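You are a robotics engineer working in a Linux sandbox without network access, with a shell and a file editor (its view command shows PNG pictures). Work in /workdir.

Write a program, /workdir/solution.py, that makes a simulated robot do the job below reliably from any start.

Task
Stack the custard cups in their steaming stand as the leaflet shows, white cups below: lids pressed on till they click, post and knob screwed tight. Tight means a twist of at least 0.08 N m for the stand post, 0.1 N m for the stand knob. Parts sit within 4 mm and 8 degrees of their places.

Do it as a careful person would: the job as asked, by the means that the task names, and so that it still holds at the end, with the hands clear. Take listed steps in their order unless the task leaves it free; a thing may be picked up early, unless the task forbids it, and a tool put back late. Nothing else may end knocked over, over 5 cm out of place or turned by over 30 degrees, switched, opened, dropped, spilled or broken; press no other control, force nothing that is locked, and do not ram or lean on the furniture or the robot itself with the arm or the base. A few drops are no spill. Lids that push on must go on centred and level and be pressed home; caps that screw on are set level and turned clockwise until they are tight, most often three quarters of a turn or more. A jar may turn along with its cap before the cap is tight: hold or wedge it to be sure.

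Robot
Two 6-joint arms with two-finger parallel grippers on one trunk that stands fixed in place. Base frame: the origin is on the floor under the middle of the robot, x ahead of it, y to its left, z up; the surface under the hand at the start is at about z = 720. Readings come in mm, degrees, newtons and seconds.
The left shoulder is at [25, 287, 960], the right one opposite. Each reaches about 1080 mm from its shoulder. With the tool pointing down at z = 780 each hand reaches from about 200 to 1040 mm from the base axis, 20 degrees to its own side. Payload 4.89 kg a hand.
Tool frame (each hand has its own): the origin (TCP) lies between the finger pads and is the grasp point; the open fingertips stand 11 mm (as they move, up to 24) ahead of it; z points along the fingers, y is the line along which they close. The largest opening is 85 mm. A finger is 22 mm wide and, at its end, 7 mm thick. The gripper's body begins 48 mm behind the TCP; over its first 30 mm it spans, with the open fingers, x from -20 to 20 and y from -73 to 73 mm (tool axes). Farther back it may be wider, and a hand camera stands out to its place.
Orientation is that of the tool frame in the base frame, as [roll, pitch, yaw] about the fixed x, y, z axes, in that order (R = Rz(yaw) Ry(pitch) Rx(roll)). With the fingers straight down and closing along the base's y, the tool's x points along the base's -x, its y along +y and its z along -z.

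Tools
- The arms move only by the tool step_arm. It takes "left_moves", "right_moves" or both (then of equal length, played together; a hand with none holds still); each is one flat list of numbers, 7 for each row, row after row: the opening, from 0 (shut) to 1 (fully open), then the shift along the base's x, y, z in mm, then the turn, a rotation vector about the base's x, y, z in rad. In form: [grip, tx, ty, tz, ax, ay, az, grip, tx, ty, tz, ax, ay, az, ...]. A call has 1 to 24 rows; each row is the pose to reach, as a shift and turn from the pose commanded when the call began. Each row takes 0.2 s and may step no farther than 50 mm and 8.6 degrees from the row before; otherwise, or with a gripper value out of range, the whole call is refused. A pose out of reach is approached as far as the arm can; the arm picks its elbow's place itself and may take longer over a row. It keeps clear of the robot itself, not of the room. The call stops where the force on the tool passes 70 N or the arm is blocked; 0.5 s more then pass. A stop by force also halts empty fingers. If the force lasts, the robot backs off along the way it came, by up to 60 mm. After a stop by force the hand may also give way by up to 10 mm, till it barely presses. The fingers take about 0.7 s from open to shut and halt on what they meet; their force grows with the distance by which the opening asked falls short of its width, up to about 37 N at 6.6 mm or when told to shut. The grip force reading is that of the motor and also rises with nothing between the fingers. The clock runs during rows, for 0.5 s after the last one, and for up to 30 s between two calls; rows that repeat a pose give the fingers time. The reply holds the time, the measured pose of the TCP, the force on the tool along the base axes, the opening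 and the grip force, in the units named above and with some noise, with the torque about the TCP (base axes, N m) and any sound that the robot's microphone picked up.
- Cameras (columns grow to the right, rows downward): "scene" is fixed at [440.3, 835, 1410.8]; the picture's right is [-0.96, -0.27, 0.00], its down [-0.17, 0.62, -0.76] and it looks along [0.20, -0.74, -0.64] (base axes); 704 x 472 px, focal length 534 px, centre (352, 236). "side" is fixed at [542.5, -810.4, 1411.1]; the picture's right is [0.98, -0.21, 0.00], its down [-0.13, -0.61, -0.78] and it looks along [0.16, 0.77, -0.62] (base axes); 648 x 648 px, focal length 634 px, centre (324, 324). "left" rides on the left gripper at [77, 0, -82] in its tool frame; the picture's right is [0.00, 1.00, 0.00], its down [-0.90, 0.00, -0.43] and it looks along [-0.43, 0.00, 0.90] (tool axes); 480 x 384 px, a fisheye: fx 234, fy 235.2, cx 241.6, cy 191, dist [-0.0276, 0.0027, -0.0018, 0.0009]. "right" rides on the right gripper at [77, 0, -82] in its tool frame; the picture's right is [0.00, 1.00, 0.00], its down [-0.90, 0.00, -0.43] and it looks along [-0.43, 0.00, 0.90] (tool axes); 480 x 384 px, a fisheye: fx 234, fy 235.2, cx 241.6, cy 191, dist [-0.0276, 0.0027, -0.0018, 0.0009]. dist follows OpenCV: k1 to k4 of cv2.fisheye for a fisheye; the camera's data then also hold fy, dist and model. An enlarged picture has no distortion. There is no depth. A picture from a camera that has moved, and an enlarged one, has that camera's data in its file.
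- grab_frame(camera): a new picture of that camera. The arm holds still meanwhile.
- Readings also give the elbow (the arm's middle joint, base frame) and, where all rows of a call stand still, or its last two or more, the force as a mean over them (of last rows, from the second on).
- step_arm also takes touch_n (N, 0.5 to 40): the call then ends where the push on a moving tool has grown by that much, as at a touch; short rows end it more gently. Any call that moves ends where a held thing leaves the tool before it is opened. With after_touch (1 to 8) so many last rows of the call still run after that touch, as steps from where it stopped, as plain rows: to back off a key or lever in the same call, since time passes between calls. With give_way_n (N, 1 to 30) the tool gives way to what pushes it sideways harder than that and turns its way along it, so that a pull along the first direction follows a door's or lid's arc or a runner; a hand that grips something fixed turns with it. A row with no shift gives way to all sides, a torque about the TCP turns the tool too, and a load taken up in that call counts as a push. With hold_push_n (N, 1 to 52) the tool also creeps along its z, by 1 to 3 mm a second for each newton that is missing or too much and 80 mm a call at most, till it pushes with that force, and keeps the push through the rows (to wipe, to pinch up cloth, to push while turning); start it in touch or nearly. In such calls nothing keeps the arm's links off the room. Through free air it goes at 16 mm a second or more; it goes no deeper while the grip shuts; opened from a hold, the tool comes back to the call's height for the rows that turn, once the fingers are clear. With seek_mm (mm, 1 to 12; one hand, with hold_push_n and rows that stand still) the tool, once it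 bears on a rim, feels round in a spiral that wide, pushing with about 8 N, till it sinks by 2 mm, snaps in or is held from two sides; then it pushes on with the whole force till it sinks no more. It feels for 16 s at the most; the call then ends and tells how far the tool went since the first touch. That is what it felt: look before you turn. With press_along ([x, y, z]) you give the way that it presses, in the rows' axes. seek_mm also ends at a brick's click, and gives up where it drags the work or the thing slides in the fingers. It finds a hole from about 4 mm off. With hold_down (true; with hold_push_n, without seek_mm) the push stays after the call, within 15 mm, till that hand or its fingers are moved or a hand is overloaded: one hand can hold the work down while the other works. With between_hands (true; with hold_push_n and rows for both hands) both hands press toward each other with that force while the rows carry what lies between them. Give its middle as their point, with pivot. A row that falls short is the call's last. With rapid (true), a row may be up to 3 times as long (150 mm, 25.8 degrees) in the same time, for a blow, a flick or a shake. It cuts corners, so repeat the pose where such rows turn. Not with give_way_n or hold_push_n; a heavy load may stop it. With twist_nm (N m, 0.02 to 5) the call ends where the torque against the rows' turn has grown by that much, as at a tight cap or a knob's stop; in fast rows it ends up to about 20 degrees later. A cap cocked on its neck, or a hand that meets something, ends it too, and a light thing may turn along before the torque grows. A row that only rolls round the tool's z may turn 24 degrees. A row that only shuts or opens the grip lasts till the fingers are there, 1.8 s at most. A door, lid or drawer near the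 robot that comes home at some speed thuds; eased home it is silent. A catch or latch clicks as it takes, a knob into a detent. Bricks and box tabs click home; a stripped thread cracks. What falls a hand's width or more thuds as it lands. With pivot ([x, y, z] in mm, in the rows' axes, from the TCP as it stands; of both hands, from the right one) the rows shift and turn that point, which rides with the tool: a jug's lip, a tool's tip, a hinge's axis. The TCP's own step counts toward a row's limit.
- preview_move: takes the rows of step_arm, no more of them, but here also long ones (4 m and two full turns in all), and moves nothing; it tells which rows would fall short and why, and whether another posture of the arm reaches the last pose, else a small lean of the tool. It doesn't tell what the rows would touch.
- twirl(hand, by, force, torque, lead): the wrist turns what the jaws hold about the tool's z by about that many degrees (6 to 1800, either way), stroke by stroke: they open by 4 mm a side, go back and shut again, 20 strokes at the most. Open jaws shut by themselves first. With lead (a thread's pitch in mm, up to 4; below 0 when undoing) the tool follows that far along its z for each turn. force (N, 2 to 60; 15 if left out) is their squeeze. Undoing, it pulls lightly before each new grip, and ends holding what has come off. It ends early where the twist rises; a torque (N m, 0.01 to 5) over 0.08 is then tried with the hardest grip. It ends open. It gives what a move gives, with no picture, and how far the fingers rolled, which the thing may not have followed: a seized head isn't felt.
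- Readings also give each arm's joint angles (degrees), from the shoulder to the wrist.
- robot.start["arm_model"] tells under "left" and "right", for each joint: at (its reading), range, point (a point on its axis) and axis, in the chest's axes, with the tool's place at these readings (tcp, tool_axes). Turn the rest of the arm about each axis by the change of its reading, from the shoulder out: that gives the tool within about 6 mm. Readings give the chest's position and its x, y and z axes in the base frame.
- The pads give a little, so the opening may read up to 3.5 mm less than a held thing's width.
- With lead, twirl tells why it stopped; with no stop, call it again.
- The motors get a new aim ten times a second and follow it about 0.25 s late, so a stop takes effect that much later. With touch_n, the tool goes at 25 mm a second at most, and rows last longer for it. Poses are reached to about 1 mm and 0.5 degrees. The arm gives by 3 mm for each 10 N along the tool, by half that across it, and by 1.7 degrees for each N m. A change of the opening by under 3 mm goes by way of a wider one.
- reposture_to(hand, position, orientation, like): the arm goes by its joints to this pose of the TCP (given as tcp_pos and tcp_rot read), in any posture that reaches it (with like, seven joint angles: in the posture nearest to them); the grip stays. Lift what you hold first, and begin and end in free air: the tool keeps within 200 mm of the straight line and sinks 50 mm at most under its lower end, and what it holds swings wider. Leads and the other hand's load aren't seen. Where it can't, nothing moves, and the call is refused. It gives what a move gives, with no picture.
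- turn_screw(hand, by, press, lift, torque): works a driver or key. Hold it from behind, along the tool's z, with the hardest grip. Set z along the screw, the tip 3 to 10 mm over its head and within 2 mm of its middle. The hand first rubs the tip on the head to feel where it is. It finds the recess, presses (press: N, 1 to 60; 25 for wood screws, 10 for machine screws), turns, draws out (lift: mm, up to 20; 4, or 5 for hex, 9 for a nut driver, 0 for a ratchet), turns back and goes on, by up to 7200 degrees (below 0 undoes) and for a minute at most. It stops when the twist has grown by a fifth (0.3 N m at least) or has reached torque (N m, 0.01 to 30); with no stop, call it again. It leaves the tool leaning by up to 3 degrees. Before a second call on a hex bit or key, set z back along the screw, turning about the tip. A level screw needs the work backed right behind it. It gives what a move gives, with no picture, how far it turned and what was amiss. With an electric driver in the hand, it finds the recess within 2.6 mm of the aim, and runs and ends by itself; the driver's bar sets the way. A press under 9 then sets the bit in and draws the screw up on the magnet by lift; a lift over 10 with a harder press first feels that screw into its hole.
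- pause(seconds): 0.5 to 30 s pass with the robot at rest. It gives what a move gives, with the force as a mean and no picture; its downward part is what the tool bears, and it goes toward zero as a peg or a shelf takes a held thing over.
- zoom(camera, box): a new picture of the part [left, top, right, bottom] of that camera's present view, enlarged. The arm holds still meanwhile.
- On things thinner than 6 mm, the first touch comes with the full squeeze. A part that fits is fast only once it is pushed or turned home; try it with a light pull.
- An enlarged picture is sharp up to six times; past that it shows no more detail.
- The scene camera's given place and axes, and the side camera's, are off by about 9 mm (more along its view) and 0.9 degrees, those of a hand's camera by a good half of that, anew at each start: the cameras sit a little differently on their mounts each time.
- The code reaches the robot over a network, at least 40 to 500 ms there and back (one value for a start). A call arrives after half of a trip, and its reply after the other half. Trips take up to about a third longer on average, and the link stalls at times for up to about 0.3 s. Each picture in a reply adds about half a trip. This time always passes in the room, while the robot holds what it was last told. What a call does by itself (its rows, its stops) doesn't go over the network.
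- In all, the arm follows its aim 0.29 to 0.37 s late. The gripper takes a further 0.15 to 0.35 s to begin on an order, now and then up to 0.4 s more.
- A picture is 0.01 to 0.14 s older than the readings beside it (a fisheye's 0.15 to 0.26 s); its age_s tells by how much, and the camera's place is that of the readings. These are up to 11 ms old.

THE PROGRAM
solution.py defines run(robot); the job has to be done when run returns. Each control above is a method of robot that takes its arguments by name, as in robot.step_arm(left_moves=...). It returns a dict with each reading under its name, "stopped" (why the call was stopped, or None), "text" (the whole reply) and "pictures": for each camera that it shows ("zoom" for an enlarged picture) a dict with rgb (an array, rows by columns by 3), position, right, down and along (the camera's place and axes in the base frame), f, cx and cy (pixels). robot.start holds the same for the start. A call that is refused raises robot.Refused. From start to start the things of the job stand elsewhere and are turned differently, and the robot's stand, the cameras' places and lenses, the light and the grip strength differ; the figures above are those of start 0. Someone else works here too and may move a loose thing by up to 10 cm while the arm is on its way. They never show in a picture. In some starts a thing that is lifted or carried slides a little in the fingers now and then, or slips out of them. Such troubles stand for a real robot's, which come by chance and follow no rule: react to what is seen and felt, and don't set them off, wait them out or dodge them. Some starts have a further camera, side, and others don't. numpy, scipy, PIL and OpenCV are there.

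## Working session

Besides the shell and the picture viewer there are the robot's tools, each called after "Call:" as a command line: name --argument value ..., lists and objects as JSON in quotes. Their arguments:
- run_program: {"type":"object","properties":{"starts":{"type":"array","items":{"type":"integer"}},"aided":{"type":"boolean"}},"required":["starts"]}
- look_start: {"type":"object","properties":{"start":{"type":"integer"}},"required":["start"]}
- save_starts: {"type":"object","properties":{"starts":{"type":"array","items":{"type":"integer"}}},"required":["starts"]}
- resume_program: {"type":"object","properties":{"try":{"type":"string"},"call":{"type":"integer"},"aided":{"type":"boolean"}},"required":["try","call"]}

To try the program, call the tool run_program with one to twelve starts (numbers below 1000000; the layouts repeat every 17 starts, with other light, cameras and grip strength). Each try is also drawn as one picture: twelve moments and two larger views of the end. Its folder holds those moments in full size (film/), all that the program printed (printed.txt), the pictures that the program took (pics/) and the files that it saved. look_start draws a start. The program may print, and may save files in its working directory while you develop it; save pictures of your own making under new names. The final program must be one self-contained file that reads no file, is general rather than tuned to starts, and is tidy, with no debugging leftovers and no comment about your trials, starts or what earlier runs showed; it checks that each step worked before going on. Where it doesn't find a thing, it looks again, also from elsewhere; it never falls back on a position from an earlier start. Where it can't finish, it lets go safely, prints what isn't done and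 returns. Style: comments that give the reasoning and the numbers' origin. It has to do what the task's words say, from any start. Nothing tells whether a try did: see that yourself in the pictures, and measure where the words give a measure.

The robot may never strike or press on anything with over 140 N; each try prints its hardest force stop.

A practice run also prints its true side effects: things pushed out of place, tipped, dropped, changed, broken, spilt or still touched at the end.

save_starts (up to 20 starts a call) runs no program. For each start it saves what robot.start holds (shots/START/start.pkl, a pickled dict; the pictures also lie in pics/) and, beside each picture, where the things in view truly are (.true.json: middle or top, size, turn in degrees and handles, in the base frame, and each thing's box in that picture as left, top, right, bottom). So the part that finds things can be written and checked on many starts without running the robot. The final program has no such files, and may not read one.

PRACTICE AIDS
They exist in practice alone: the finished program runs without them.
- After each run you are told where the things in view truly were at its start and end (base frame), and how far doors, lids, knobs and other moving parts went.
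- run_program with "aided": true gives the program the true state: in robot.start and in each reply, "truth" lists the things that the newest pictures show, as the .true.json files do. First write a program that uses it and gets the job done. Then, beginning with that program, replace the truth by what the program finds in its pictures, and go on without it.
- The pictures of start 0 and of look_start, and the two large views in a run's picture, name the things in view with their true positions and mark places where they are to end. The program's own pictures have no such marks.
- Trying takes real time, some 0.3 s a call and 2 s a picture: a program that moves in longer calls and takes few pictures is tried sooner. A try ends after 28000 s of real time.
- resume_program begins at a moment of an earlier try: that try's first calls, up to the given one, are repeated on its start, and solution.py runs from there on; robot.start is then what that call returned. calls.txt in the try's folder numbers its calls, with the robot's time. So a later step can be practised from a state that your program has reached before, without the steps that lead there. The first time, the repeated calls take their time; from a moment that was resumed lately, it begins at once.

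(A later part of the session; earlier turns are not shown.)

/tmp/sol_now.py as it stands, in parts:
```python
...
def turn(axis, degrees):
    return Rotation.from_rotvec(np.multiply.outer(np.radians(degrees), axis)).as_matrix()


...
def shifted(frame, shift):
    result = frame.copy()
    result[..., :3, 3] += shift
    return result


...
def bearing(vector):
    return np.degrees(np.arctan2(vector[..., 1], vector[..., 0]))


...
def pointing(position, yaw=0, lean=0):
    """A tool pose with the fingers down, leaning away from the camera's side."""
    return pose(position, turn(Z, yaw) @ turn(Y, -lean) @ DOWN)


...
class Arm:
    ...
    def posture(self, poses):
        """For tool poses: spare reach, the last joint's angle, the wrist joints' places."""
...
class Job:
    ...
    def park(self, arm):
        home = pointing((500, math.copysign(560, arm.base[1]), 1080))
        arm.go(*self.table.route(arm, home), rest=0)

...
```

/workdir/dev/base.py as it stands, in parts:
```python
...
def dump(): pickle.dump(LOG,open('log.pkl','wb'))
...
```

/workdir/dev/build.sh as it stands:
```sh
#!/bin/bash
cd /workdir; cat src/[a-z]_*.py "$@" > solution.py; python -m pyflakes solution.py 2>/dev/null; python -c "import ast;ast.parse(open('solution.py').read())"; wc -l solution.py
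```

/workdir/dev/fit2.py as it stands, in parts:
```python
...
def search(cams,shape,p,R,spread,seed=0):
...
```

View /tmp/m.png

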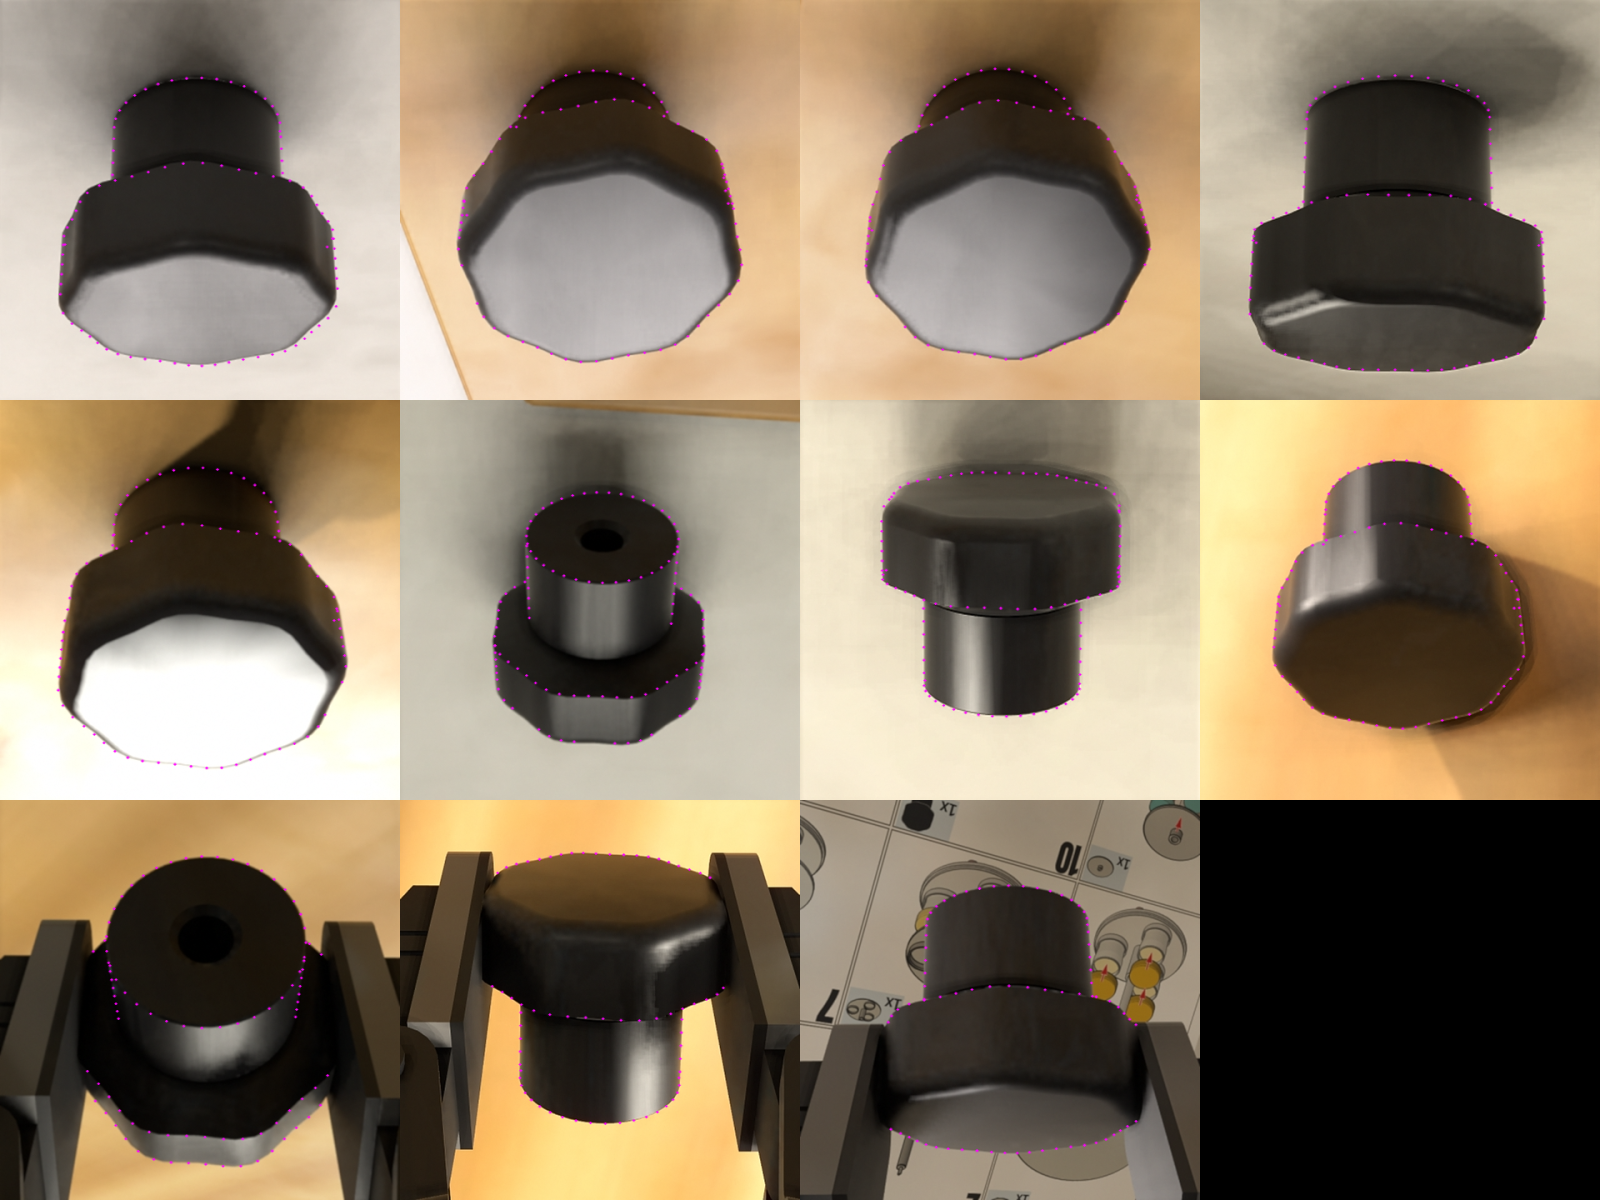

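```bash
cd /workdir; awk '$1>=385' runs/012_start41/trace.txt | grep -v "< survey\|< chart\|g85" | cut -c1-215 | sed 's/{.stopped in row.*//' | head -70
```

```text
 385  857.8       fit 17 1 pierced foot@[914.4 170.3 728. ]t0.0y0.3q0.23 d [0.4 0.8 0. ]
 385  857.8       fit 7 1 tier@[914.7 170.7 800.1]t0.0y169.8q0.27 d [0.2 0.2 0. ]
 386  861.1     step_arm r 9r g29  [906.4 165.  970. ] F [ 0.7 -0.1 -0.9] T [0.02, 0.01, 0.01] o 35.9 32.9  
 386  861.1 > sight_load right
 387  861.1       fit 1 1 knob@[917.  170.9 931.6]t7.1y39.1q0.24 d [1.5 0.7 0.6]
 387  861.1 > seat right [914.4 170.4 874.1] 13
 388  862.5     step_arm r 2r g29  [908.1 167.3 932.6] F [-0.3  0.  -0.7] T [0.01, -0.01, -0.03] o 35.9 32.7  
 388  862.5 > lower right [914.4 170.4 874.1]
 389  864.1     step_arm r 2r g29 {'touch_n': 4} [907.1 167.3 918.9] F [-1.7 -0.7  1.1] T [0.07, -0.02, -0.03] o 35.9 33.1 stopped in row 2 (right hand): TOUCH 
 390  865.2     step_arm r 2r g29 {'touch_n': 4} [907.1 167.3 918.9] F [ 0.2 -0.9  1.2] T [0.08, -0.04, 0.01] o 35.9 32.5 stopped in row 2 (right hand): TOUCH 
 390  865.2 < lower 5.19
 391  867.1     step_arm r 6r g29 {'hold_push_n': 8} [906.9 167.2 918.8] F [-0.1 -0.2  6.4] T [0.06, 0.03, -0.02] o 35.9 32.3  
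 391  867.1 < seat True
 392  869.2     step_arm r 3r g53  [906.9 167.2 918.8] F [ 0.1 -0.2  0.3] T [0.01, -0.01, 0.02] o 53.7 0.1  
 393  871.0     step_arm r 5r g53  [904.9 167.  981.6] F [-0.6  1.  -0.6] T [-0.02, 0.0, 0.0] o 53.7 0.1  
 393  871.0 > check right knob@[913.7 170.3 879.2]t0.3y38.1q0.24 [914.4 170.4 874.1]
 394  871.0       fit 1 1 knob@[913.8 170.9 877.9]t4.2y-8.7q0.22 d [-0.6  0.5  3.8]
 394  871.0 > screw knob@[914.4 170.4 874.1]t0.0y0.0q0.22
 395  874.7     step_arm r 13r g53  [ 743.5 -111.6 1080.1] F [ 0.  -0.1 -0.9] T [-0.01, 0.0, -0.02] o 53.7 0.1  
 396  878.1     step_arm r 13r g53  [ 498.2 -561.7 1079.9] F [-0.5  0.   0.1] T [0.01, -0.01, 0.0] o 53.7 0.1  
 397  882.9     step_arm l 20r g53  [897.1 177.6 985.4] F [ 0.7 -0.6 -0.5] T [0.04, 0.01, -0.04] o 52.9 0.1  
 397  882.9 > sight_stand left knob@[914.4 170.4 874.1]t0.0y0.0q0.22
 398  882.9       fit 18 1 pierced foot@[913.8 169.1 728. ]t0.0y-0.2q0.26 d [-0.6 -1.3  0. ]
 398  882.9       fit 7 1 tier@[914.2 169.5 800.1]t0.0y165.8q0.20 d [0.1 0.  0. ]
 399  885.3     step_arm l 5r g53  [914.4 169.6 931.7] F [-0.3 -0.2 -0.5] T [0.01, 0.03, -0.01] o 52.9 0.1  
 400  886.9     step_arm l 2r g53 {'touch_n': 4} [915.1 169.4 912.9] F [-0.8 -0.1  0. ] T [-0.02, 0.0, 0.02] o 52.9 0.0  
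 401  957.6     twirl l  {'hand': 'left', 'by': 1800, 'force': 20, 'torque': 0.17, 'lead': 1.0} [912.5 169.9 911.2] F [-0.  0.  0.] T [0.01, -0.01, -0.01] o 51.8 0.2  {'fingers rolled': 1050.0, 'strokes': 7}
 402 1023.8     twirl l  {'hand': 'left', 'by': 1800, 'force': 20, 'torque': 0.17, 'lead': 1.0} [912.8 170.2 909.4] F [-0.   0.  -0.1] T [0.01, -0.03, 0.02] o 51.8 0.0  {'fingers rolled': 900.0, 'strokes': 6}
 403 1061.2     twirl l  {'hand': 'left', 'by': 1800, 'force': 20, 'torque': 0.17, 'lead': 1.0} [912.7 170.1 909.3] F [ 0.2  0.  -0.1] T [0.02, -0.02, -0.01] o 52.3 0.1 the twist at the wrist rose to the torque aske
 404 1063.0     step_arm l 2r g53  [912.7 170.1 909.3] F [0.1 0.1 0. ] T [0.01, -0.01, 0.03] o 53.5 0.1  
 405 1064.7     step_arm l 5r g53  [897.6 175.1 978.8] F [ 1.  -1.  -0.5] T [-0.03, 0.0, -0.01] o 53.5 0.1  
 405 1064.7 > check left knob@[913.8 169.1 874.1]t0.0y-0.5q0.26 [913.8 169.1 874.1]
 406 1064.7       fit 1 1 knob@[909.1 169.9 871.9]t12.2y3.6q0.27 d [-4.6  0.8 -2.2]
 406 1064.7 > free_hand
 407 1066.7     step_arm l 3r g64  [897.7 175.1 978.8] F [-0.1 -0.  -0. ] T [0.01, -0.02, 0.01] o 63.7 0.1  
 408 1068.4     step_arm l 5r g64  [ 874.6  181.4 1038.5] F [ 0.  -0.7  0. ] T [-0.03, 0.0, -0.01] o 63.7 0.0  
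 408 1068.4 > survey
 417 1085.5 > chart
 417 1085.5 > screw knob@[909.1 169.9 871.9]t12.2y3.6q0.27
 419 1093.8     step_arm l 19r g53  [844.9 190.6 983. ] F [-0.3  0.3 -0.9] T [0.0, 0.02, -0.01] o 53.1 0.1  
 419 1093.8 > sight_stand left knob@[909.1 169.9 871.9]t12.2y3.6q0.27
 420 1093.8       fit 18 1 pierced foot@[913.9 168.7 728. ]t0.0y-0.1q0.27 d [ 0.2 -0.4  0. ]
 420 1093.8       fit 7 1 tier@[914.2 169.2 800.1]t0.0y166.3q0.25 d [-0.2  0.1 -0. ]
 421 1095.7     step_arm l 6r g53  [855.7 187.2 972.9] F [-0.1  0.4 -0.2] T [0.0, -0.03, 0.01] o 53.1 0.0  {'left hand out of reach, approached as far as the arm can': 'row 2 (row 2: joint 3 at its end (1 is at the 
 422 1096.7     step_arm l 5r g53 {'touch_n': 4} [859.3 186.2 967.2] F [-0.6  0.   1. ] T [0.02, -0.02, -0.01] o 53.1 0.0  {'left hand out of reach, approached as far as the arm can': 'row 1 (row 1: joint 3 at its e
 423 1099.5     twirl l  {'hand': 'left', 'by': 1800, 'force': 20, 'torque': 0.17, 'lead': 1.0} [859.4 186.2 967.3] F [ 0.1  0.  -0.1] T [0.03, -0.01, 0.06] o 0.0 34.0 the jaws are shut, and hold nothing {'fingers r
 424 1101.2     step_arm l 2r g53  [859.4 186.2 967.3] F [ 0.2 -0.   0.1] T [0.03, 0.03, -0.02] o 52.9 0.1  
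 425 1103.0     step_arm l 5r g53  [ 820.6  197.6 1037.3] F [ 0.5  0.  -0.1] T [0.01, 0.01, 0.01] o 52.9 0.1  
 425 1103.0 > free_hand
 426 1104.7     step_arm l 3r g63  [ 820.7  197.6 1037.3] F [-0.2 -0.1 -0.1] T [0.01, -0.02, -0.02] o 62.9 0.1  
 427 1106.4     step_arm l 5r g63  [ 793.9  205.7 1098.1] F [-0.2  0.6  0.3] T [-0.03, 0.02, 0.05] o 62.9 0.0  
 427 1106.4 > survey
 436 1123.2 > chart
 436 1123.2 > screw knob@[909.3 169.5 871.9]t12.2y3.5q0.27
 438 1131.3     step_arm l 19r g53  [844.4 190.1 981.5] F [ 0.5 -0.2  0.3] T [-0.02, 0.01, 0.01] o 53.2 0.1  
 438 1131.3 > sight_stand left knob@[909.3 169.5 871.9]t12.2y3.5q0.27
 439 1131.3       fit 18 1 pierced foot@[914.2 168.9 728. ]t0.0y0.1q0.27 d [0.2 0.3 0. ]
 439 1131.3       fit 7 1 tier@[914.5 169.7 800.1]t0.0y168.5q0.26 d [0.1 0.2 0. ]
 440 1133.2     step_arm l 6r g53  [856.2 186.9 972.2] F [-0.3 -0.2 -0.5] T [-0.02, 0.04, 0.02] o 53.2 0.1  {'left hand out of reach, approached as far as the arm can': 'row 2 (row 2: joint 3 at its end (1 is at the
 441 1134.1     step_arm l 5r g53 {'touch_n': 4} [859.8 186.2 965.7] F [-0.4  0.2 -0.2] T [-0.02, 0.03, 0.01] o 53.2 0.1  {'left hand out of reach, approached as far as the arm can': 'row 1 (row 1: joint 3 at its en
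 442 1137.0     twirl l  {'hand': 'left', 'by': 1800, 'force': 20, 'torque': 0.17, 'lead': 1.0} [859.8 186.1 965.5] F [-0.1 -0.2  0. ] T [-0.05, 0.03, -0.01] o 0.2 34.2 the jaws are shut, and hold nothing {'fingers 
 443 1138.9     step_arm l 2r g53  [859.8 186.1 965.5] F [0.1 0.1 0. ] T [0.01, 0.01, 0.03] o 53.1 0.0  
 444 1140.6     step_arm l 5r g53  [ 825.9  197.2 1034.4] F [-0.2  0.  -0.6] T [0.03, 0.03, 0.01] o 53.1 0.2  
 445 1144.8     step_arm l 17r g53  [ 500.7  559.3 1079.1] F [-0.6  0.2 -0.6] T [0.02, 0.0, -0.02] o 53.1 0.0  
```

```bash
cd /workdir; cat runs/012_start40/printed.txt | cut -c1-300 | head; grep -n "close_in yellow lid@\[2" runs/012_start40/trace.txt | head -3;  awk '$1>=205' runs/012_start40/trace.txt | grep -v "< survey\|< chart" | cut -c1-330 | sed 's/{.stopped in row.*//' | tail -50
```

```text
setback at 1: the teal lid did not stay where it was seen
setback at 4: the white cup is not where it was seen
setback at 8: the fingers did not close on the yellow lid
setback at 8: row 1 steps farther than a row can; nothing moved
setback at 8: row 1 steps farther than a row can; nothing moved
FAILED [250, 658.7] Refused('row 1 steps farther than a row can; nothing moved')
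stacked 8 cpu 103
295: 182  510.8 > close_in yellow lid@[294.6 175.  728.9]t14.2y0.2q0.40 plan(right,0,60,0.4)
343: 209  571.5 > close_in yellow lid@[293.5 175.3 727.6]t3.2y0.1q0.39 plan(left,0,340,0.5)
382: 231  620.8 > close_in yellow lid@[273.4 340.5 728.2]t0.4y-0.0q0.41 plan(right,0,60,1.4)
 237  639.3 < close_in False
 237  639.3 > close_in yellow lid@[273.  340.3 727.7]t1.5y-0.3q0.42 plan(right,0,70,1.4)
 238  642.7     step_arm r 6r g76  [272.4 341.  825.6] F [0.4 0.2 0.3] T [0.02, -0.01, 0.01] o 76.0 0.0  
 239  642.7       fit 1 1 yellow lid@[273.3 340.  728.2]t1.1y-0.3q0.42 d [-0.  -0.   0.1]
 240  644.5     step_arm r 5r g76  [272.4 341.  825.6] F [ 0.6 -0.1  0.8] T [0.01, 0.02, -0.02] o 76.0 0.1  {'right hand out of reach, approached as far as the arm can': 'row 1 (row 1: the arm would meet the other arm; short by 9.0 mm and 0.0 degrees)'}
 241  644.5       fit 1 1 lid@[273.3 340.1 728.1]t0.9y-0.3q0.42 d [-0.   0.1 -0.1]
 241  644.5       fit 1 2 yellow lid@[273.3 340.  728.2]t1.1y-0.3q0.42 d [0. 0. 0.]
 241  644.5       fit 1 2 yellow lid@[273.2 340.1 728. ]t0.0y-0.3q0.42 d [-0.   0.1  0. ]
 242  646.2     step_arm r 6r g76 {'touch_n': 4} [272.4 341.  825.6] F [ 1.  -0.8 -0.4] T [-0.01, -0.01, -0.02] o 76.0 0.0  {'right hand out of reach, approached as far as the arm can': 'row 1 (row 1: the arm would meet the other arm; short by 11.0 mm and 0.0 degrees)'}
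 242  646.2 < close_in True
 242  646.2 > grip right yellow lid@[273.2 340.1 728. ]t0.0y-0.3q0.42
 243  648.2     step_arm r 4r g52  [272.4 341.  825.6] F [ 0.1  0.  -0.2] T [-0.02, -0.01, -0.03] o 52.0 0.1  
 243  648.2 > free_hand
 244  650.1     step_arm r 3r g62  [272.4 341.  825.6] F [-0.2 -0.1 -0. ] T [0.03, 0.0, 0.01] o 61.9 0.1  
 245  651.6     step_arm r 5r g62  [273.3 342.  856.4] F [-0.5 -0.2 -0.6] T [0.02, 0.01, 0.01] o 61.9 0.1  {'right hand out of reach, approached as far as the arm can': 'row 3 (row 3: the arm would meet the other arm; short by 21.0 mm and 0.0 degrees)'}
 245  651.6 > survey
 246  653.3     step_arm r 12r g85  [273.3 342.  856.4] F [-1.  -0.2  0.4] T [-0.05, 0.0, 0.02] o 85.2 0.0  {'right hand out of reach, approached as far as the arm can': 'row 1 (row 1: the arm would meet the other arm; short by 13.0 mm and 0.0 degrees)'}
 246  653.3 > free_hand
 247  655.0     step_arm r 3r g85  [273.3 342.  856.4] F [-0.1 -0.  -0.5] T [0.01, -0.01, 0.02] o 85.2 0.1  
 248  656.3     step_arm r 5r g85  [273.4 342.2 862.4] F [-0.2  0.3  0.5] T [0.02, -0.03, 0.01] o 85.2 0.1  {'right hand out of reach, approached as far as the arm can': 'row 1 (row 1: the arm would meet the other arm; short by 6.0 mm and 0.0 degrees)'}
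 248  656.3 > survey
 249  657.4     step_arm r 12r g85  [273.5 342.3 862.4] F [ 0.1  0.4 -0.6] T [0.03, -0.03, -0.01] o 85.2 0.1  {'right hand out of reach, approached as far as the arm can': 'row 1 (row 1: the arm would meet the other arm; short by 14.0 mm and 0.0 degrees)'}
 250  658.7     step_arm r 15r g85  [273.5 342.3 862.4] F [ 0.3  0.1 -0.6] T [0.05, 0.02, 0.01] o 85.2 0.1  {'right hand out of reach, approached as far as the arm can': 'row 1 (row 1: the arm would meet the other arm; short by 15.0 mm and 0.0 degrees)'}
 250  658.7 Traceback (most recent call last):
  File "solution.py", line 1463, in run
    try: _run0(_Spy(robot))
         ~~~~~^^^^^^^^^^^^^
  File "solution.py", line 1395, in run
    Job(robot).work()
    ~~~~~~~~~~~~~~~^^
  File "solution.py", line 1391, in work
    self.park(self.busy)
    ~~~~~~~~~^^^^^^^^^^^
  File "solution.py", line 1001, in park
    arm.go(*self.table.route(arm, home), rest=0)
    ~~~~~~^^^^^^^^^^^^^^^^^^^^^^^^^^^^^^^^^^^^^^
  File "solution.py", line 360, in go
    stopped = self.move(*waypoints, **options)
  File "solution.py", line 347, in move
    stopped = self.read(self.robot.step_arm(
                        ~~~~~~~~~~~~~~~~~~~^
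        ^^^^^^^^^^^^^^^^^^^^^^^^^^^^^^^^^^^^^^^^^^^^^^^^^^^^^^^^^^^^
  File "solution.py", line 1409, in call
    r = f(**k); _N[0] += 1; _N[1] = r.get('clock', _N[1])
           ~~~~~~~~~~~~^^
Refused: row 1 steps farther than a row can; nothing moved
```

```bash
cd /workdir; awk '$1>=180 && $1<=237' runs/012_start40/trace.txt | grep -v "< survey\|< chart\| fit " | cut -c1-260 | sed 's/{.stopped in row.*//; s/ F \[.*\] o / o /' | head -75; grep -h "out of reach" runs/0[01]*/trace.txt | grep -o "(row [0-9]*: [^;]*" | sed 's/row [0-9]*//' | sort | uniq -c
```

```text
 180  509.0     step_arm l 3r g68  [474.4 198.1 792.6] o 68.1 0.0  
 181  510.8     step_arm l 5r g68  [472.9 198.8 855.4] o 68.1 0.0  
 181  510.8 > check left white cup@[476.8 197.7 747.5]t0.3y-38.7q0.34 [476.1 198.  748.1]
 182  510.8 > stack_next
 182  510.8 > take [yellow lid@[308.1 262.1 727.4]t5.5y0.0q0.42,yellow lid@[294.6 175.  728.9]t14.2y0.2q0.40,yellow lid@[273.4 340.5 728.2]t0.4y-0.0q0.41] [562.  232.4 781.1] 34
 182  510.8 > close_in yellow lid@[294.6 175.  728.9]t14.2y0.2q0.40 plan(right,0,60,0.4)
 183  518.2     step_arm l 18r g68  [ 500.8  560.8 1076.7] o 68.1 0.0  
 184  522.1     step_arm r 15r g76  [ 328.5   21.5 1080.7] o 76.4 0.0  
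 185  525.8     step_arm r 14r g76  [283.1 189.7 831.8] o 76.4 0.1  
 186  525.8 < close_in False
 186  525.8 > close_in yellow lid@[308.1 262.1 727.4]t5.5y0.0q0.42 plan(right,0,60,0.4)
 187  531.8     step_arm r 6r g76  [301.3 264.8 827.5] o 76.4 0.0  
 188  531.8 < close_in False
 188  531.8 > close_in yellow lid@[306.4 262.7 727. ]t2.8y0.4q0.39 plan(right,0,60,0.4)
 189  537.8     step_arm r 6r g76  [309.8 258.5 824.3] o 76.4 0.0  
 191  540.2     step_arm r 5r g76  [306.9 261.3 776. ] o 76.4 0.1  
 193  543.0     step_arm r 3r g76 {'touch_n': 4} [306.2 261.1 748.1] o 76.4 0.1  
 193  543.0 < close_in True
 193  543.0 > grip right yellow lid@[305.9 262.  728. ]t0.0y0.4q0.31
 194  545.0     step_arm r 4r g52  [306.2 261.1 748.3] o 59.8 27.7  
 195  546.9     step_arm r 5r g52  [305.8 262.1 777.7] o 59.8 27.8  
 195  546.9 < take right
 196  551.1     step_arm r 14r g52  [418.2 249.4 978.1] o 59.8 28.5  
 197  554.6     step_arm r 13r g52  [561.2 230.1 854. ] o 59.8 28.5  
 197  554.6 > sight_stand right white cup@[562.  232.4 748.1]t0.0y0.8q0.23
 198  554.6 > sight_load right
 199  554.6 > seat right [562.1 229.1 781.1] 9
 200  557.2     step_arm r 2r g52  [559.9 225.7 814.3] o 59.8 28.0  
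 200  557.2 > lower right [562.1 229.1 781.1]
 201  558.5     step_arm r 2r g52 {'touch_n': 4} [560.9 227.5 810.3] o 59.8 28.2 stopped in row 1 (right hand): TOUCH 
 202  559.8     step_arm r 2r g52 {'touch_n': 4} [561.6 228.1 808.6] o 59.8 28.3 stopped in row 2 (right hand): TOUCH 
 203  561.2     step_arm r 2r g52 {'touch_n': 4} [561.4 229.2 802.2] o 59.8 27.7 stopped in row 2 (right hand): TOUCH {'heard': 'snap', 'stopped in row 2 (right hand)': "the force on the tool changed by as much as was ask
 203  561.2 < lower 0.01
 204  563.3     step_arm r 6r g52 {'hold_push_n': 12} [561.6 229.4 802.1] o 59.8 28.3  
 205  565.3     step_arm r 6r g52 {'hold_push_n': 22} [562.3 229.7 799.5] o 59.8 28.1  
 206  567.4     step_arm r 6r g52 {'hold_push_n': 32} [563.4 230.2 782.6] o 59.3 26.9  
 206  567.4 < seat True
 207  569.6     step_arm r 3r g76  [563.3 230.1 782.5] o 76.0 0.0  
 208  571.5     step_arm r 5r g76  [561.9 226.5 834.4] o 76.0 0.2  
 208  571.5 > check right yellow lid@[564.2 230.1 761.5]t0.8y-39.1q0.46 [562.1 229.1 781.1]
 209  571.5 > stack_next
 209  571.5 > take [yellow lid@[293.5 175.3 727.6]t3.2y0.1q0.39,yellow lid@[273.4 340.5 728.2]t0.4y-0.0q0.41] [546.3 138.6 781.1] 34
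 209  571.5 > close_in yellow lid@[293.5 175.3 727.6]t3.2y0.1q0.39 plan(left,0,340,0.5)
 210  578.8     step_arm r 14r g76  [ 543.8   12.3 1079.9] o 76.0 0.1  
 211  582.4     step_arm r 14r g76  [ 499.4 -560.  1081.9] o 76.0 0.0  
 212  587.5     step_arm l 21r g76  [293.1 172.9 823.4] o 76.1 0.2  
 214  590.2     step_arm l 5r g76  [292.2 174.6 776.2] o 76.1 0.1  
 216  593.0     step_arm l 3r g76 {'touch_n': 4} [292.8 175.4 749.1] o 76.1 0.1  
 216  593.0 < close_in True
 216  593.0 > grip left yellow lid@[293.2 175.7 728. ]t0.0y-0.0q0.39
 217  595.1     step_arm l 4r g52  [292.6 175.4 749. ] o 59.4 22.4  
 218  596.9     step_arm l 5r g52  [292.1 174.5 778.3] o 59.4 23.1  
 218  596.9 < take left
 219  601.6     step_arm l 14r g52  [406.3 158.5 977.6] o 59.4 22.5  
 220  605.0     step_arm l 13r g52  [546.7 140.  855.2] o 59.4 22.5  
 220  605.0 > sight_stand left white cup@[546.3 138.6 748.1]t0.0y0.5q0.26
 221  605.0 > sight_load left
 222  605.0 > seat left [548.  139.9 781.1] 9
 223  607.7     step_arm l 2r g52  [547.7 140.9 816. ] o 59.4 23.1  
 223  607.7 > lower left [548.  139.9 781.1]
 224  609.1     step_arm l 2r g52 {'touch_n': 4} [547.5 141.  808.5] o 59.4 22.2 stopped in row 1 (left hand): TOUCH 
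 225  610.5     step_arm l 2r g52 {'touch_n': 4} [548.  140.8 802.9] o 59.4 22.4 stopped in row 2 (left hand): TOUCH {'heard': 'snap', 'stopped in row 2 (left hand)': "the force on the tool changed by as much as was ask
 225  610.5 < lower 1.19
 226  612.5     step_arm l 6r g52 {'hold_push_n': 12} [548.3 140.7 802.4] o 59.4 22.7  
 227  614.5     step_arm l 6r g52 {'hold_push_n': 22} [548.7 140.3 799.4] o 59.4 22.3  
 228  616.6     step_arm l 6r g52 {'hold_push_n': 32} [549.5 140.2 787.4] o 59.4 22.1  
 228  616.6 < seat True
 229  618.9     step_arm l 3r g76  [549.5 140.3 787.4] o 75.7 0.0  
 230  620.8     step_arm l 5r g76  [549.1 142.3 843.8] o 75.7 0.1  
 230  620.8 > check left yellow lid@[549.9 139.8 766.8]t0.3y-18.9q0.46 [548.  139.9 781.1]
 231  620.8 > stack_next
 231  620.8 > take [yellow lid@[273.4 340.5 728.2]t0.4y-0.0q0.41] [476.4 197.6 781.1] 34
 231  620.8 > close_in yellow lid@[273.4 340.5 728.2]t0.4y-0.0q0.41 plan(right,0,60,1.4)
 232  626.9     step_arm l 20r g76  [ 497.5  558.2 1081.5] o 75.7 0.0  
 233  631.9     step_arm r 16r g76  [ 338.1   82.3 1082.9] o 76.0 0.1  
      4 (: joint 3 at its end (1 is at the shoulder)
      8 (: the arm would meet the other arm
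```

View /workdir/runs/012_start40/film.png

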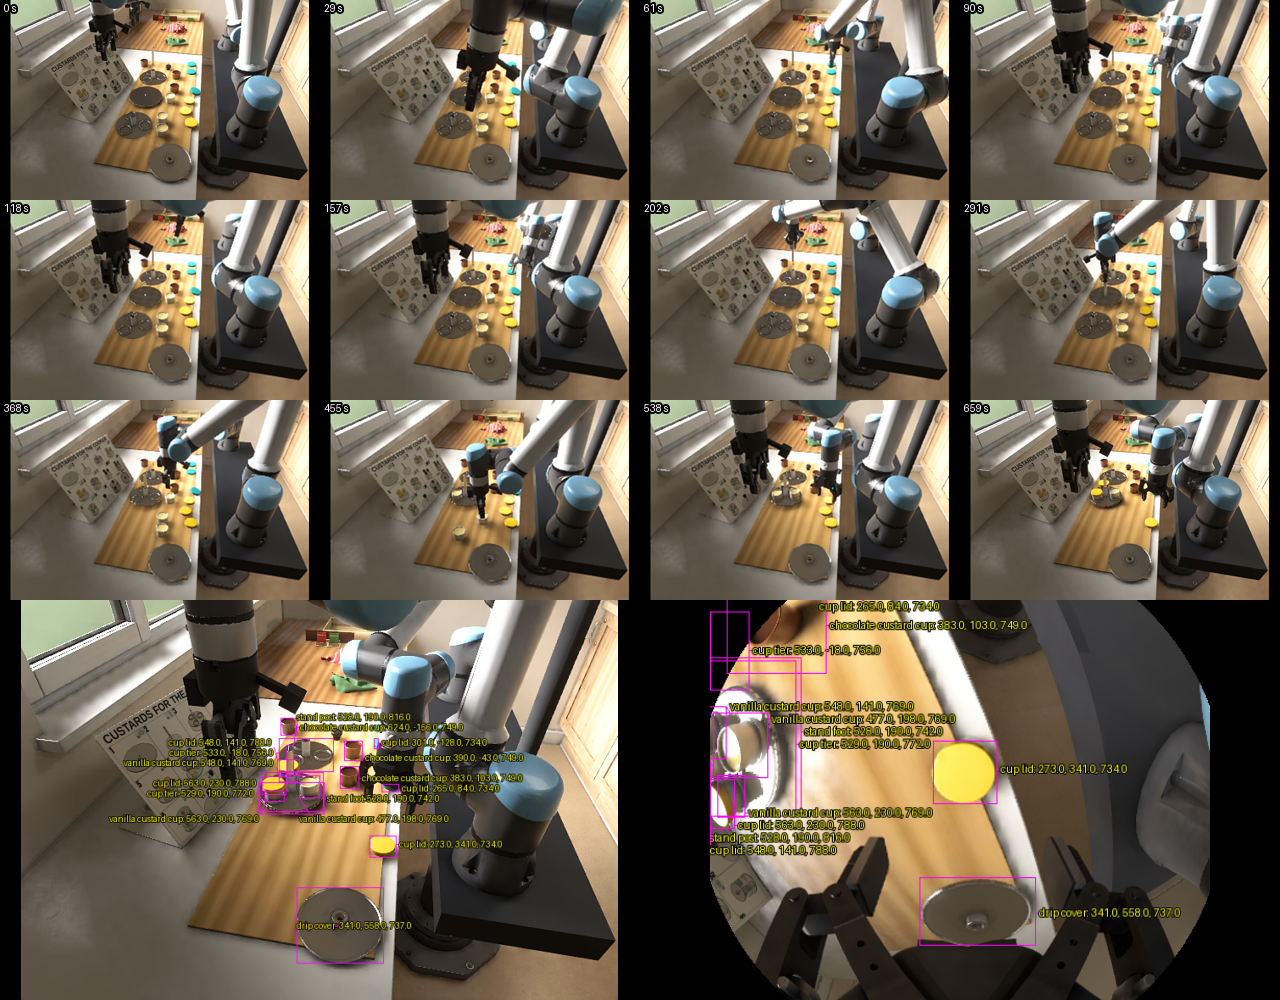

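```bash
cd /workdir; cat > dev/e6.py <<'E'

def run(robot):
    job=Job(robot)
    for arm in job.arms: job.park(arm)
    out=open('probe.txt','w')
    for arm in job.arms:
        print(arm.side,arm.base,arm.length,arm.offset,arm.wrist,arm.hand,file=out)
    import pickle; log=[]
    for arm,other in (job.arms,job.arms[::-1]):
        for target in (arm,other):
            for z in (750,900,1050):
                for ang in (-60,-30,0,30,60):
                    if target is other and ang*other.base[1]>0 and abs(ang)>40: continue
                    for dyaw in (0,90,-90):
                        d=turn(Z,ang)@X
                        ps=[]
                        for r in np.arange(460,120,-20):
                            p=target.base+d*r; p[2]=z
                            ps.append(pointing(p,bearing(p-arm.base)+dyaw))
                        ps=np.array([shifted(ps[0],(0,0,1080-z)),*ps])
                        turns=Rotation.from_matrix(ps[:,:3,:3]@arm.aim[:3,:3].T).as_rotvec()
                        t=np.c_[np.ones(len(ps)),ps[:,:3,3]-arm.aim[:3,3],turns]
                        try: txt=robot.preview_move(**{arm.side+'_moves':t.ravel().tolist()})['text']
                        except robot.Refused as e: txt='REFUSED '+str(e)
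                        log.append((arm.side,target is arm,z,ang,dyaw,ps,txt,arm.posture(ps)))
                        print(arm.side,'own' if target is arm else 'other',z,ang,dyaw,txt[:400].replace('\n',' | '),file=out)
    pickle.dump(log,open('probe.pkl','wb'))
E
dev/build.sh dev/e6.py
```

```text
1437 solution.py
```

Call:
run_program --starts '[6]'

```text
start 6: the program ran to its end; ended at 39 s after 164 calls; force stops 0; side effects: none; picture: runs/013_start6/film.png
truly, at the start (base frame, mm): stand foot middle [528.0, 190.0, 742.0], turned -90.0 degrees; cup tier middle [533.0, 398.0, 756.0], turned -90.0 degrees; vanilla custard cup middle [407.0, 353.0, 749.0], turned -92.0 degrees; vanilla custard cup middle [395.0, 428.0, 749.0], turned -5.0 degrees; vanilla custard cup middle [394.0, 197.0, 749.0], turned 93.0 degrees; cup tier middle [533.0, -18.0, 756.0], turned -90.0 degrees; chocolate custard cup middle [383.0, 103.0, 749.0], turned -2.0 degrees; chocolate custard cup middle [390.0, -43.0, 749.0], turned -90.0 degrees; chocolate custard cup middle [624.0, -156.0, 749.0], turned 1.0 degrees; drip cover middle [341.0, 558.0, 737.0], turned -1.0 degrees; stand post middle [568.0, -180.0, 799.0], turned -90.0 degrees; cup lid middle [273.0, 341.0, 734.0], turned 167.0 degrees; cup lid middle [306.0, 263.0, 734.0], turned -90.0 degrees; cup lid middle [293.0, 176.0, 734.0], turned -180.0 degrees; cup lid middle [265.0, 84.0, 734.0], turned 125.0 degrees; cup lid middle [301.0, -128.0, 734.0], turned 42.0 degrees
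truly, at the end (base frame, mm): stand foot middle [528.0, 190.0, 742.0], turned -90.0 degrees; cup tier middle [533.0, 398.0, 756.0], turned -90.0 degrees; vanilla custard cup middle [407.0, 353.0, 749.0], turned -92.0 degrees; vanilla custard cup middle [395.0, 428.0, 749.0], turned -5.0 degrees; vanilla custard cup middle [394.0, 197.0, 749.0], turned 93.0 degrees; cup tier middle [533.0, -18.0, 756.0], turned -90.0 degrees; chocolate custard cup middle [383.0, 103.0, 749.0], turned -2.0 degrees; chocolate custard cup middle [390.0, -43.0, 749.0], turned -90.0 degrees; chocolate custard cup middle [624.0, -156.0, 749.0], turned 1.0 degrees; drip cover middle [341.0, 558.0, 737.0], turned -1.0 degrees; stand post middle [568.0, -180.0, 799.0], turned -90.0 degrees; cup lid middle [273.0, 341.0, 734.0], turned 167.0 degrees; cup lid middle [306.0, 263.0, 734.0], turned -90.0 degrees; cup lid middle [293.0, 176.0, 734.0], turned -180.0 degrees; cup lid middle [265.0, 84.0, 734.0], turned 125.0 degrees; cup lid middle [301.0, -128.0, 734.0], turned 42.0 degrees
```

```bash
cd /workdir; head -5 runs/013_start6/probe.txt | cut -c1-500; python - <<'E'
import pickle,re,numpy as np
L=pickle.load(open('runs/013_start6/probe.pkl','rb'))
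B={'left':np.array([25,287]),'right':np.array([25,-287])}
for side,own,z,ang,dyaw,ps,txt,(spare,roll,W) in L:
    m=re.search(r'row (\d+): ([^;]*)',txt)
    ob=B[side] if own else -B[side]*[-1,1]
    if m:
        i=int(m.group(1))-1
        print(side[0],'own' if own else 'oth',z,ang,dyaw,'r',int(np.linalg.norm(ps[i][:2,3]-ob)),'w',np.linalg.norm(W[i][:,:2]-ob,axis=1).astype(int),'sp',int(spare[i]),m.group(2)[:40]) if side=='left' and dyaw==0 or side=='right' and not own and z==750 else 0
    elif dyaw==0 and side=='left': print(side[0],own,z,ang,dyaw,txt[:60])
E
```

```text
left [ 59.8 420.1 959.8] 817.0379087427946 -133.99273999999997 100.03978000000002 241.99999999999997
right [  59.8 -419.9  959.8] 817.0467816474218 134.01354 100.01725999999992 242.0
left own 750 -60 0 left hand would fall short: row 8, 9, 10, 11, 12, 13, 14, 15, 16, 17, 18 (row 8: the arm would meet the robot's body; short by 10.0 mm and 0.0 degrees; no clear posture reaches the last pose from here)
left own 750 -60 90 left hand would fall short: row 10, 11, 12, 13, 14, 15, 16, 17, 18 (row 10: the arm would meet the robot's body; short by 5.0 mm and 0.0 degrees; no clear posture reaches the last pose from here)
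left own 750 -60 -90 left hand would fall short: row 10, 11, 12, 13, 14, 15, 16, 17, 18 (row 10: the arm would meet the robot's body; short by 5.0 mm and 0.0 degrees; no clear posture reaches the last pose from here)
l own 750 -60 0 r 260 w [260 160 205] sp 602 the arm would meet the robot's body
l own 750 -30 0 r 259 w [259 159 207] sp -1000 the arm would meet the robot's body
l own 750 0 0 r 323 w [323 224 241] sp -1000 the arm would meet the robot's body
l own 750 30 0 r 369 w [369 274 258] sp -1000 the arm would meet the robot's body
l own 750 60 0 r 394 w [394 307 257] sp -1000 the arm would meet the robot's body
l own 900 -60 0 r 126 w [126  26 139] sp -1000 the arm would meet the robot's body
l own 900 -30 0 r 195 w [195  96 149] sp -1000 the arm would meet the robot's body
l own 900 0 0 r 252 w [252 159 155] sp -1000 the arm would meet the robot's body
l own 900 30 0 r 293 w [293 211 157] sp -1000 the arm would meet the robot's body
l own 900 60 0 r 314 w [314 248 154] sp -1000 the arm would meet the robot's body
l own 1050 -60 0 r 105 w [105  13 121] sp -1000 the arm would meet the robot's body
l own 1050 -30 0 r 168 w [168  83  92] sp -1000 the arm would meet the robot's body
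l own 1050 0 0 r 219 w [219 150  78] sp -1000 the arm would meet the robot's body
l own 1050 30 0 r 256 w [256 207  89] sp -1000 the arm would meet the robot's body
l own 1050 60 0 r 275 w [275 250 117] sp -1000 the arm would meet the robot's body
l oth 750 -30 0 r 565 w [565 474 549] sp -278 joint 3 at its end (1 is at the shoulder
l oth 750 0 0 r 512 w [512 438 543] sp -105 joint 3 at its end (1 is at the shoulder
l oth 750 30 0 r 226 w [226 195 329] sp 173 the arm would meet the other arm
l oth 750 60 0 r 260 w [260 291 414] sp 360 the arm would meet the robot's body
l oth 900 -30 0 r 565 w [565 474 549] sp -278 joint 3 at its end (1 is at the shoulder
l oth 900 0 0 r 512 w [512 438 543] sp -105 joint 3 at its end (1 is at the shoulder
l oth 900 30 0 r 259 w [259 229 363] sp 158 the arm would meet the other arm
l oth 900 60 0 r 188 w [188 221 342] sp 271 the arm would meet the other arm
l oth 1050 -30 0 r 565 w [565 474 549] sp -278 joint 3 at its end (1 is at the shoulder
l oth 1050 0 0 r 512 w [512 438 543] sp -105 joint 3 at its end (1 is at the shoulder
l oth 1050 30 0 r 226 w [226 195 329] sp 93 the arm would meet the other arm
l oth 1050 60 0 r 206 w [206 238 360] sp 217 the arm would meet the other arm
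r oth 750 -60 0 r 260 w [260 290 414] sp 360 the arm would meet the robot's body
r oth 750 -60 90 r 188 w [188 221 342] sp 302 the arm would meet the other arm
r oth 750 -60 -90 r 188 w [188 221 342] sp 302 the arm would meet the other arm
r oth 750 -30 0 r 226 w [226 195 329] sp 173 the arm would meet the other arm
r oth 750 -30 90 r 226 w [226 195 329] sp 173 the arm would meet the other arm
r oth 750 -30 -90 r 226 w [226 195 329] sp 173 the arm would meet the other arm
r oth 750 0 0 r 512 w [512 438 543] sp -105 joint 3 at its end (1 is at the shoulder
r oth 750 0 90 r 512 w [512 438 543] sp -105 joint 3 at its end (1 is at the shoulder
r oth 750 0 -90 r 512 w [512 438 543] sp -105 joint 3 at its end (1 is at the shoulder
r oth 750 30 0 r 565 w [565 474 549] sp -278 joint 3 at its end (1 is at the shoulder
r oth 750 30 90 r 565 w [565 474 549] sp -278 joint 3 at its end (1 is at the shoulder
r oth 750 30 -90 r 565 w [565 474 549] sp -278 joint 3 at its end (1 is at the shoulder
```

```bash
cd /workdir; python - <<'E'
import pickle,re,numpy as np
L=pickle.load(open('runs/013_start6/probe.pkl','rb'))
B={'left':np.array([60,420]),'right':np.array([60,-420])}
for side,own,z,ang,dyaw,ps,txt,(spare,roll,W) in L:
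    m=re.search(r'row (\d+): ([^;]*)',txt)
    ob=B[side] if own else B[side]*[1,-1]
    if m and 'joint 3' in m.group(2) and int(m.group(1))==1:
        rows=[int(x) for x in re.search(r'short: row ([\d, ]+)',txt).group(1).split(',')]; continue
    if m:
        i=int(m.group(1))-1
        print(side[0],'own' if own else 'oth',z,ang,dyaw,ps[i][:2,3].astype(int),'r',int(np.linalg.norm(ps[i][:2,3]-ob)),'w',np.linalg.norm(W[i][:,:2]-ob,axis=1).astype(int),m.group(2)[19:40]) if (dyaw==0 or z<1000 and dyaw==90) and (side=='left' or not own) else 0
    elif dyaw==0 and side=='left': print(side[0],own,z,ang,dyaw,txt[:60])
E
```

```text
l own 750 -60 0 [229 125] r 339 w [339 251 212] the robot's body
l own 750 -60 90 [209 160] r 299 w [299 215 168] the robot's body
l own 750 -30 0 [284 290] r 259 w [259 181 122] the robot's body
l own 750 -30 90 [284 290] r 259 w [259 181 122] the robot's body
l own 750 0 0 [319 420] r 259 w [259 181 122] the robot's body
l own 750 0 90 [319 420] r 259 w [259 181 122] the robot's body
l own 750 30 0 [284 550] r 259 w [259 181 122] the robot's body
l own 750 30 90 [284 550] r 259 w [259 181 122] the robot's body
l own 750 60 0 [189 645] r 259 w [259 181 122] the robot's body
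l own 750 60 90 [189 645] r 259 w [259 181 122] the robot's body
l own 900 -60 0 [149 264] r 179 w [179 135  19] the robot's body
l own 900 -60 90 [149 264] r 179 w [179 135  19] the robot's body
l own 900 -30 0 [215 330] r 179 w [179 135  19] the robot's body
l own 900 -30 90 [215 330] r 179 w [179 135  19] the robot's body
l own 900 0 0 [239 420] r 179 w [179 135  20] the robot's body
l own 900 0 90 [239 420] r 179 w [179 135  20] the robot's body
l own 900 30 0 [215 510] r 179 w [179 135  20] the robot's body
l own 900 30 90 [215 510] r 179 w [179 135  20] the robot's body
l own 900 60 0 [149 575] r 179 w [179 135  20] the robot's body
l own 900 60 90 [149 575] r 179 w [179 135  20] the robot's body
l own 1050 -60 0 [129 298] r 139 w [139 146  59] the robot's body
l own 1050 -30 0 [181 350] r 139 w [139 146  59] the robot's body
l own 1050 0 0 [199 420] r 139 w [139 146  59] the robot's body
l own 1050 30 0 [181 490] r 139 w [139 146  59] the robot's body
l own 1050 60 0 [129 541] r 139 w [139 146  59] the robot's body
l oth 750 30 0 [ 250 -309] r 219 w [219 249 372] the other arm
l oth 750 30 90 [ 250 -309] r 219 w [219 249 372] the other arm
l oth 750 60 0 [ 229 -125] r 339 w [339 398 506] the robot's body
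l oth 750 60 90 [ 189 -194] r 259 w [259 328 427] the other arm
l oth 900 30 0 [ 284 -289] r 259 w [259 281 408] the other arm
l oth 900 30 90 [ 302 -279] r 279 w [279 298 426] the other arm
l oth 900 60 0 [ 189 -194] r 259 w [259 328 427] the other arm
l oth 900 60 90 [ 189 -194] r 259 w [259 328 427] the other arm
l oth 1050 30 0 [ 250 -309] r 219 w [219 249 372] the other arm
l oth 1050 60 0 [ 199 -177] r 279 w [279 346 447] the other arm
r oth 750 -60 0 [229 125] r 339 w [339 398 506] the robot's body
r oth 750 -60 90 [189 194] r 259 w [259 328 427] the other arm
r oth 750 -30 0 [250 310] r 219 w [219 249 372] the other arm
r oth 750 -30 90 [250 310] r 219 w [219 249 372] the other arm
r oth 900 -60 0 [189 194] r 259 w [259 328 427] the other arm
r oth 900 -60 90 [189 194] r 259 w [259 328 427] the other arm
r oth 900 -30 0 [284 290] r 259 w [259 281 408] the other arm
r oth 900 -30 90 [267 300] r 239 w [239 265 390] the other arm
r oth 1050 -60 0 [199 177] r 279 w [279 346 446] the other arm
r oth 1050 -30 0 [250 310] r 219 w [219 249 372] the other arm
```

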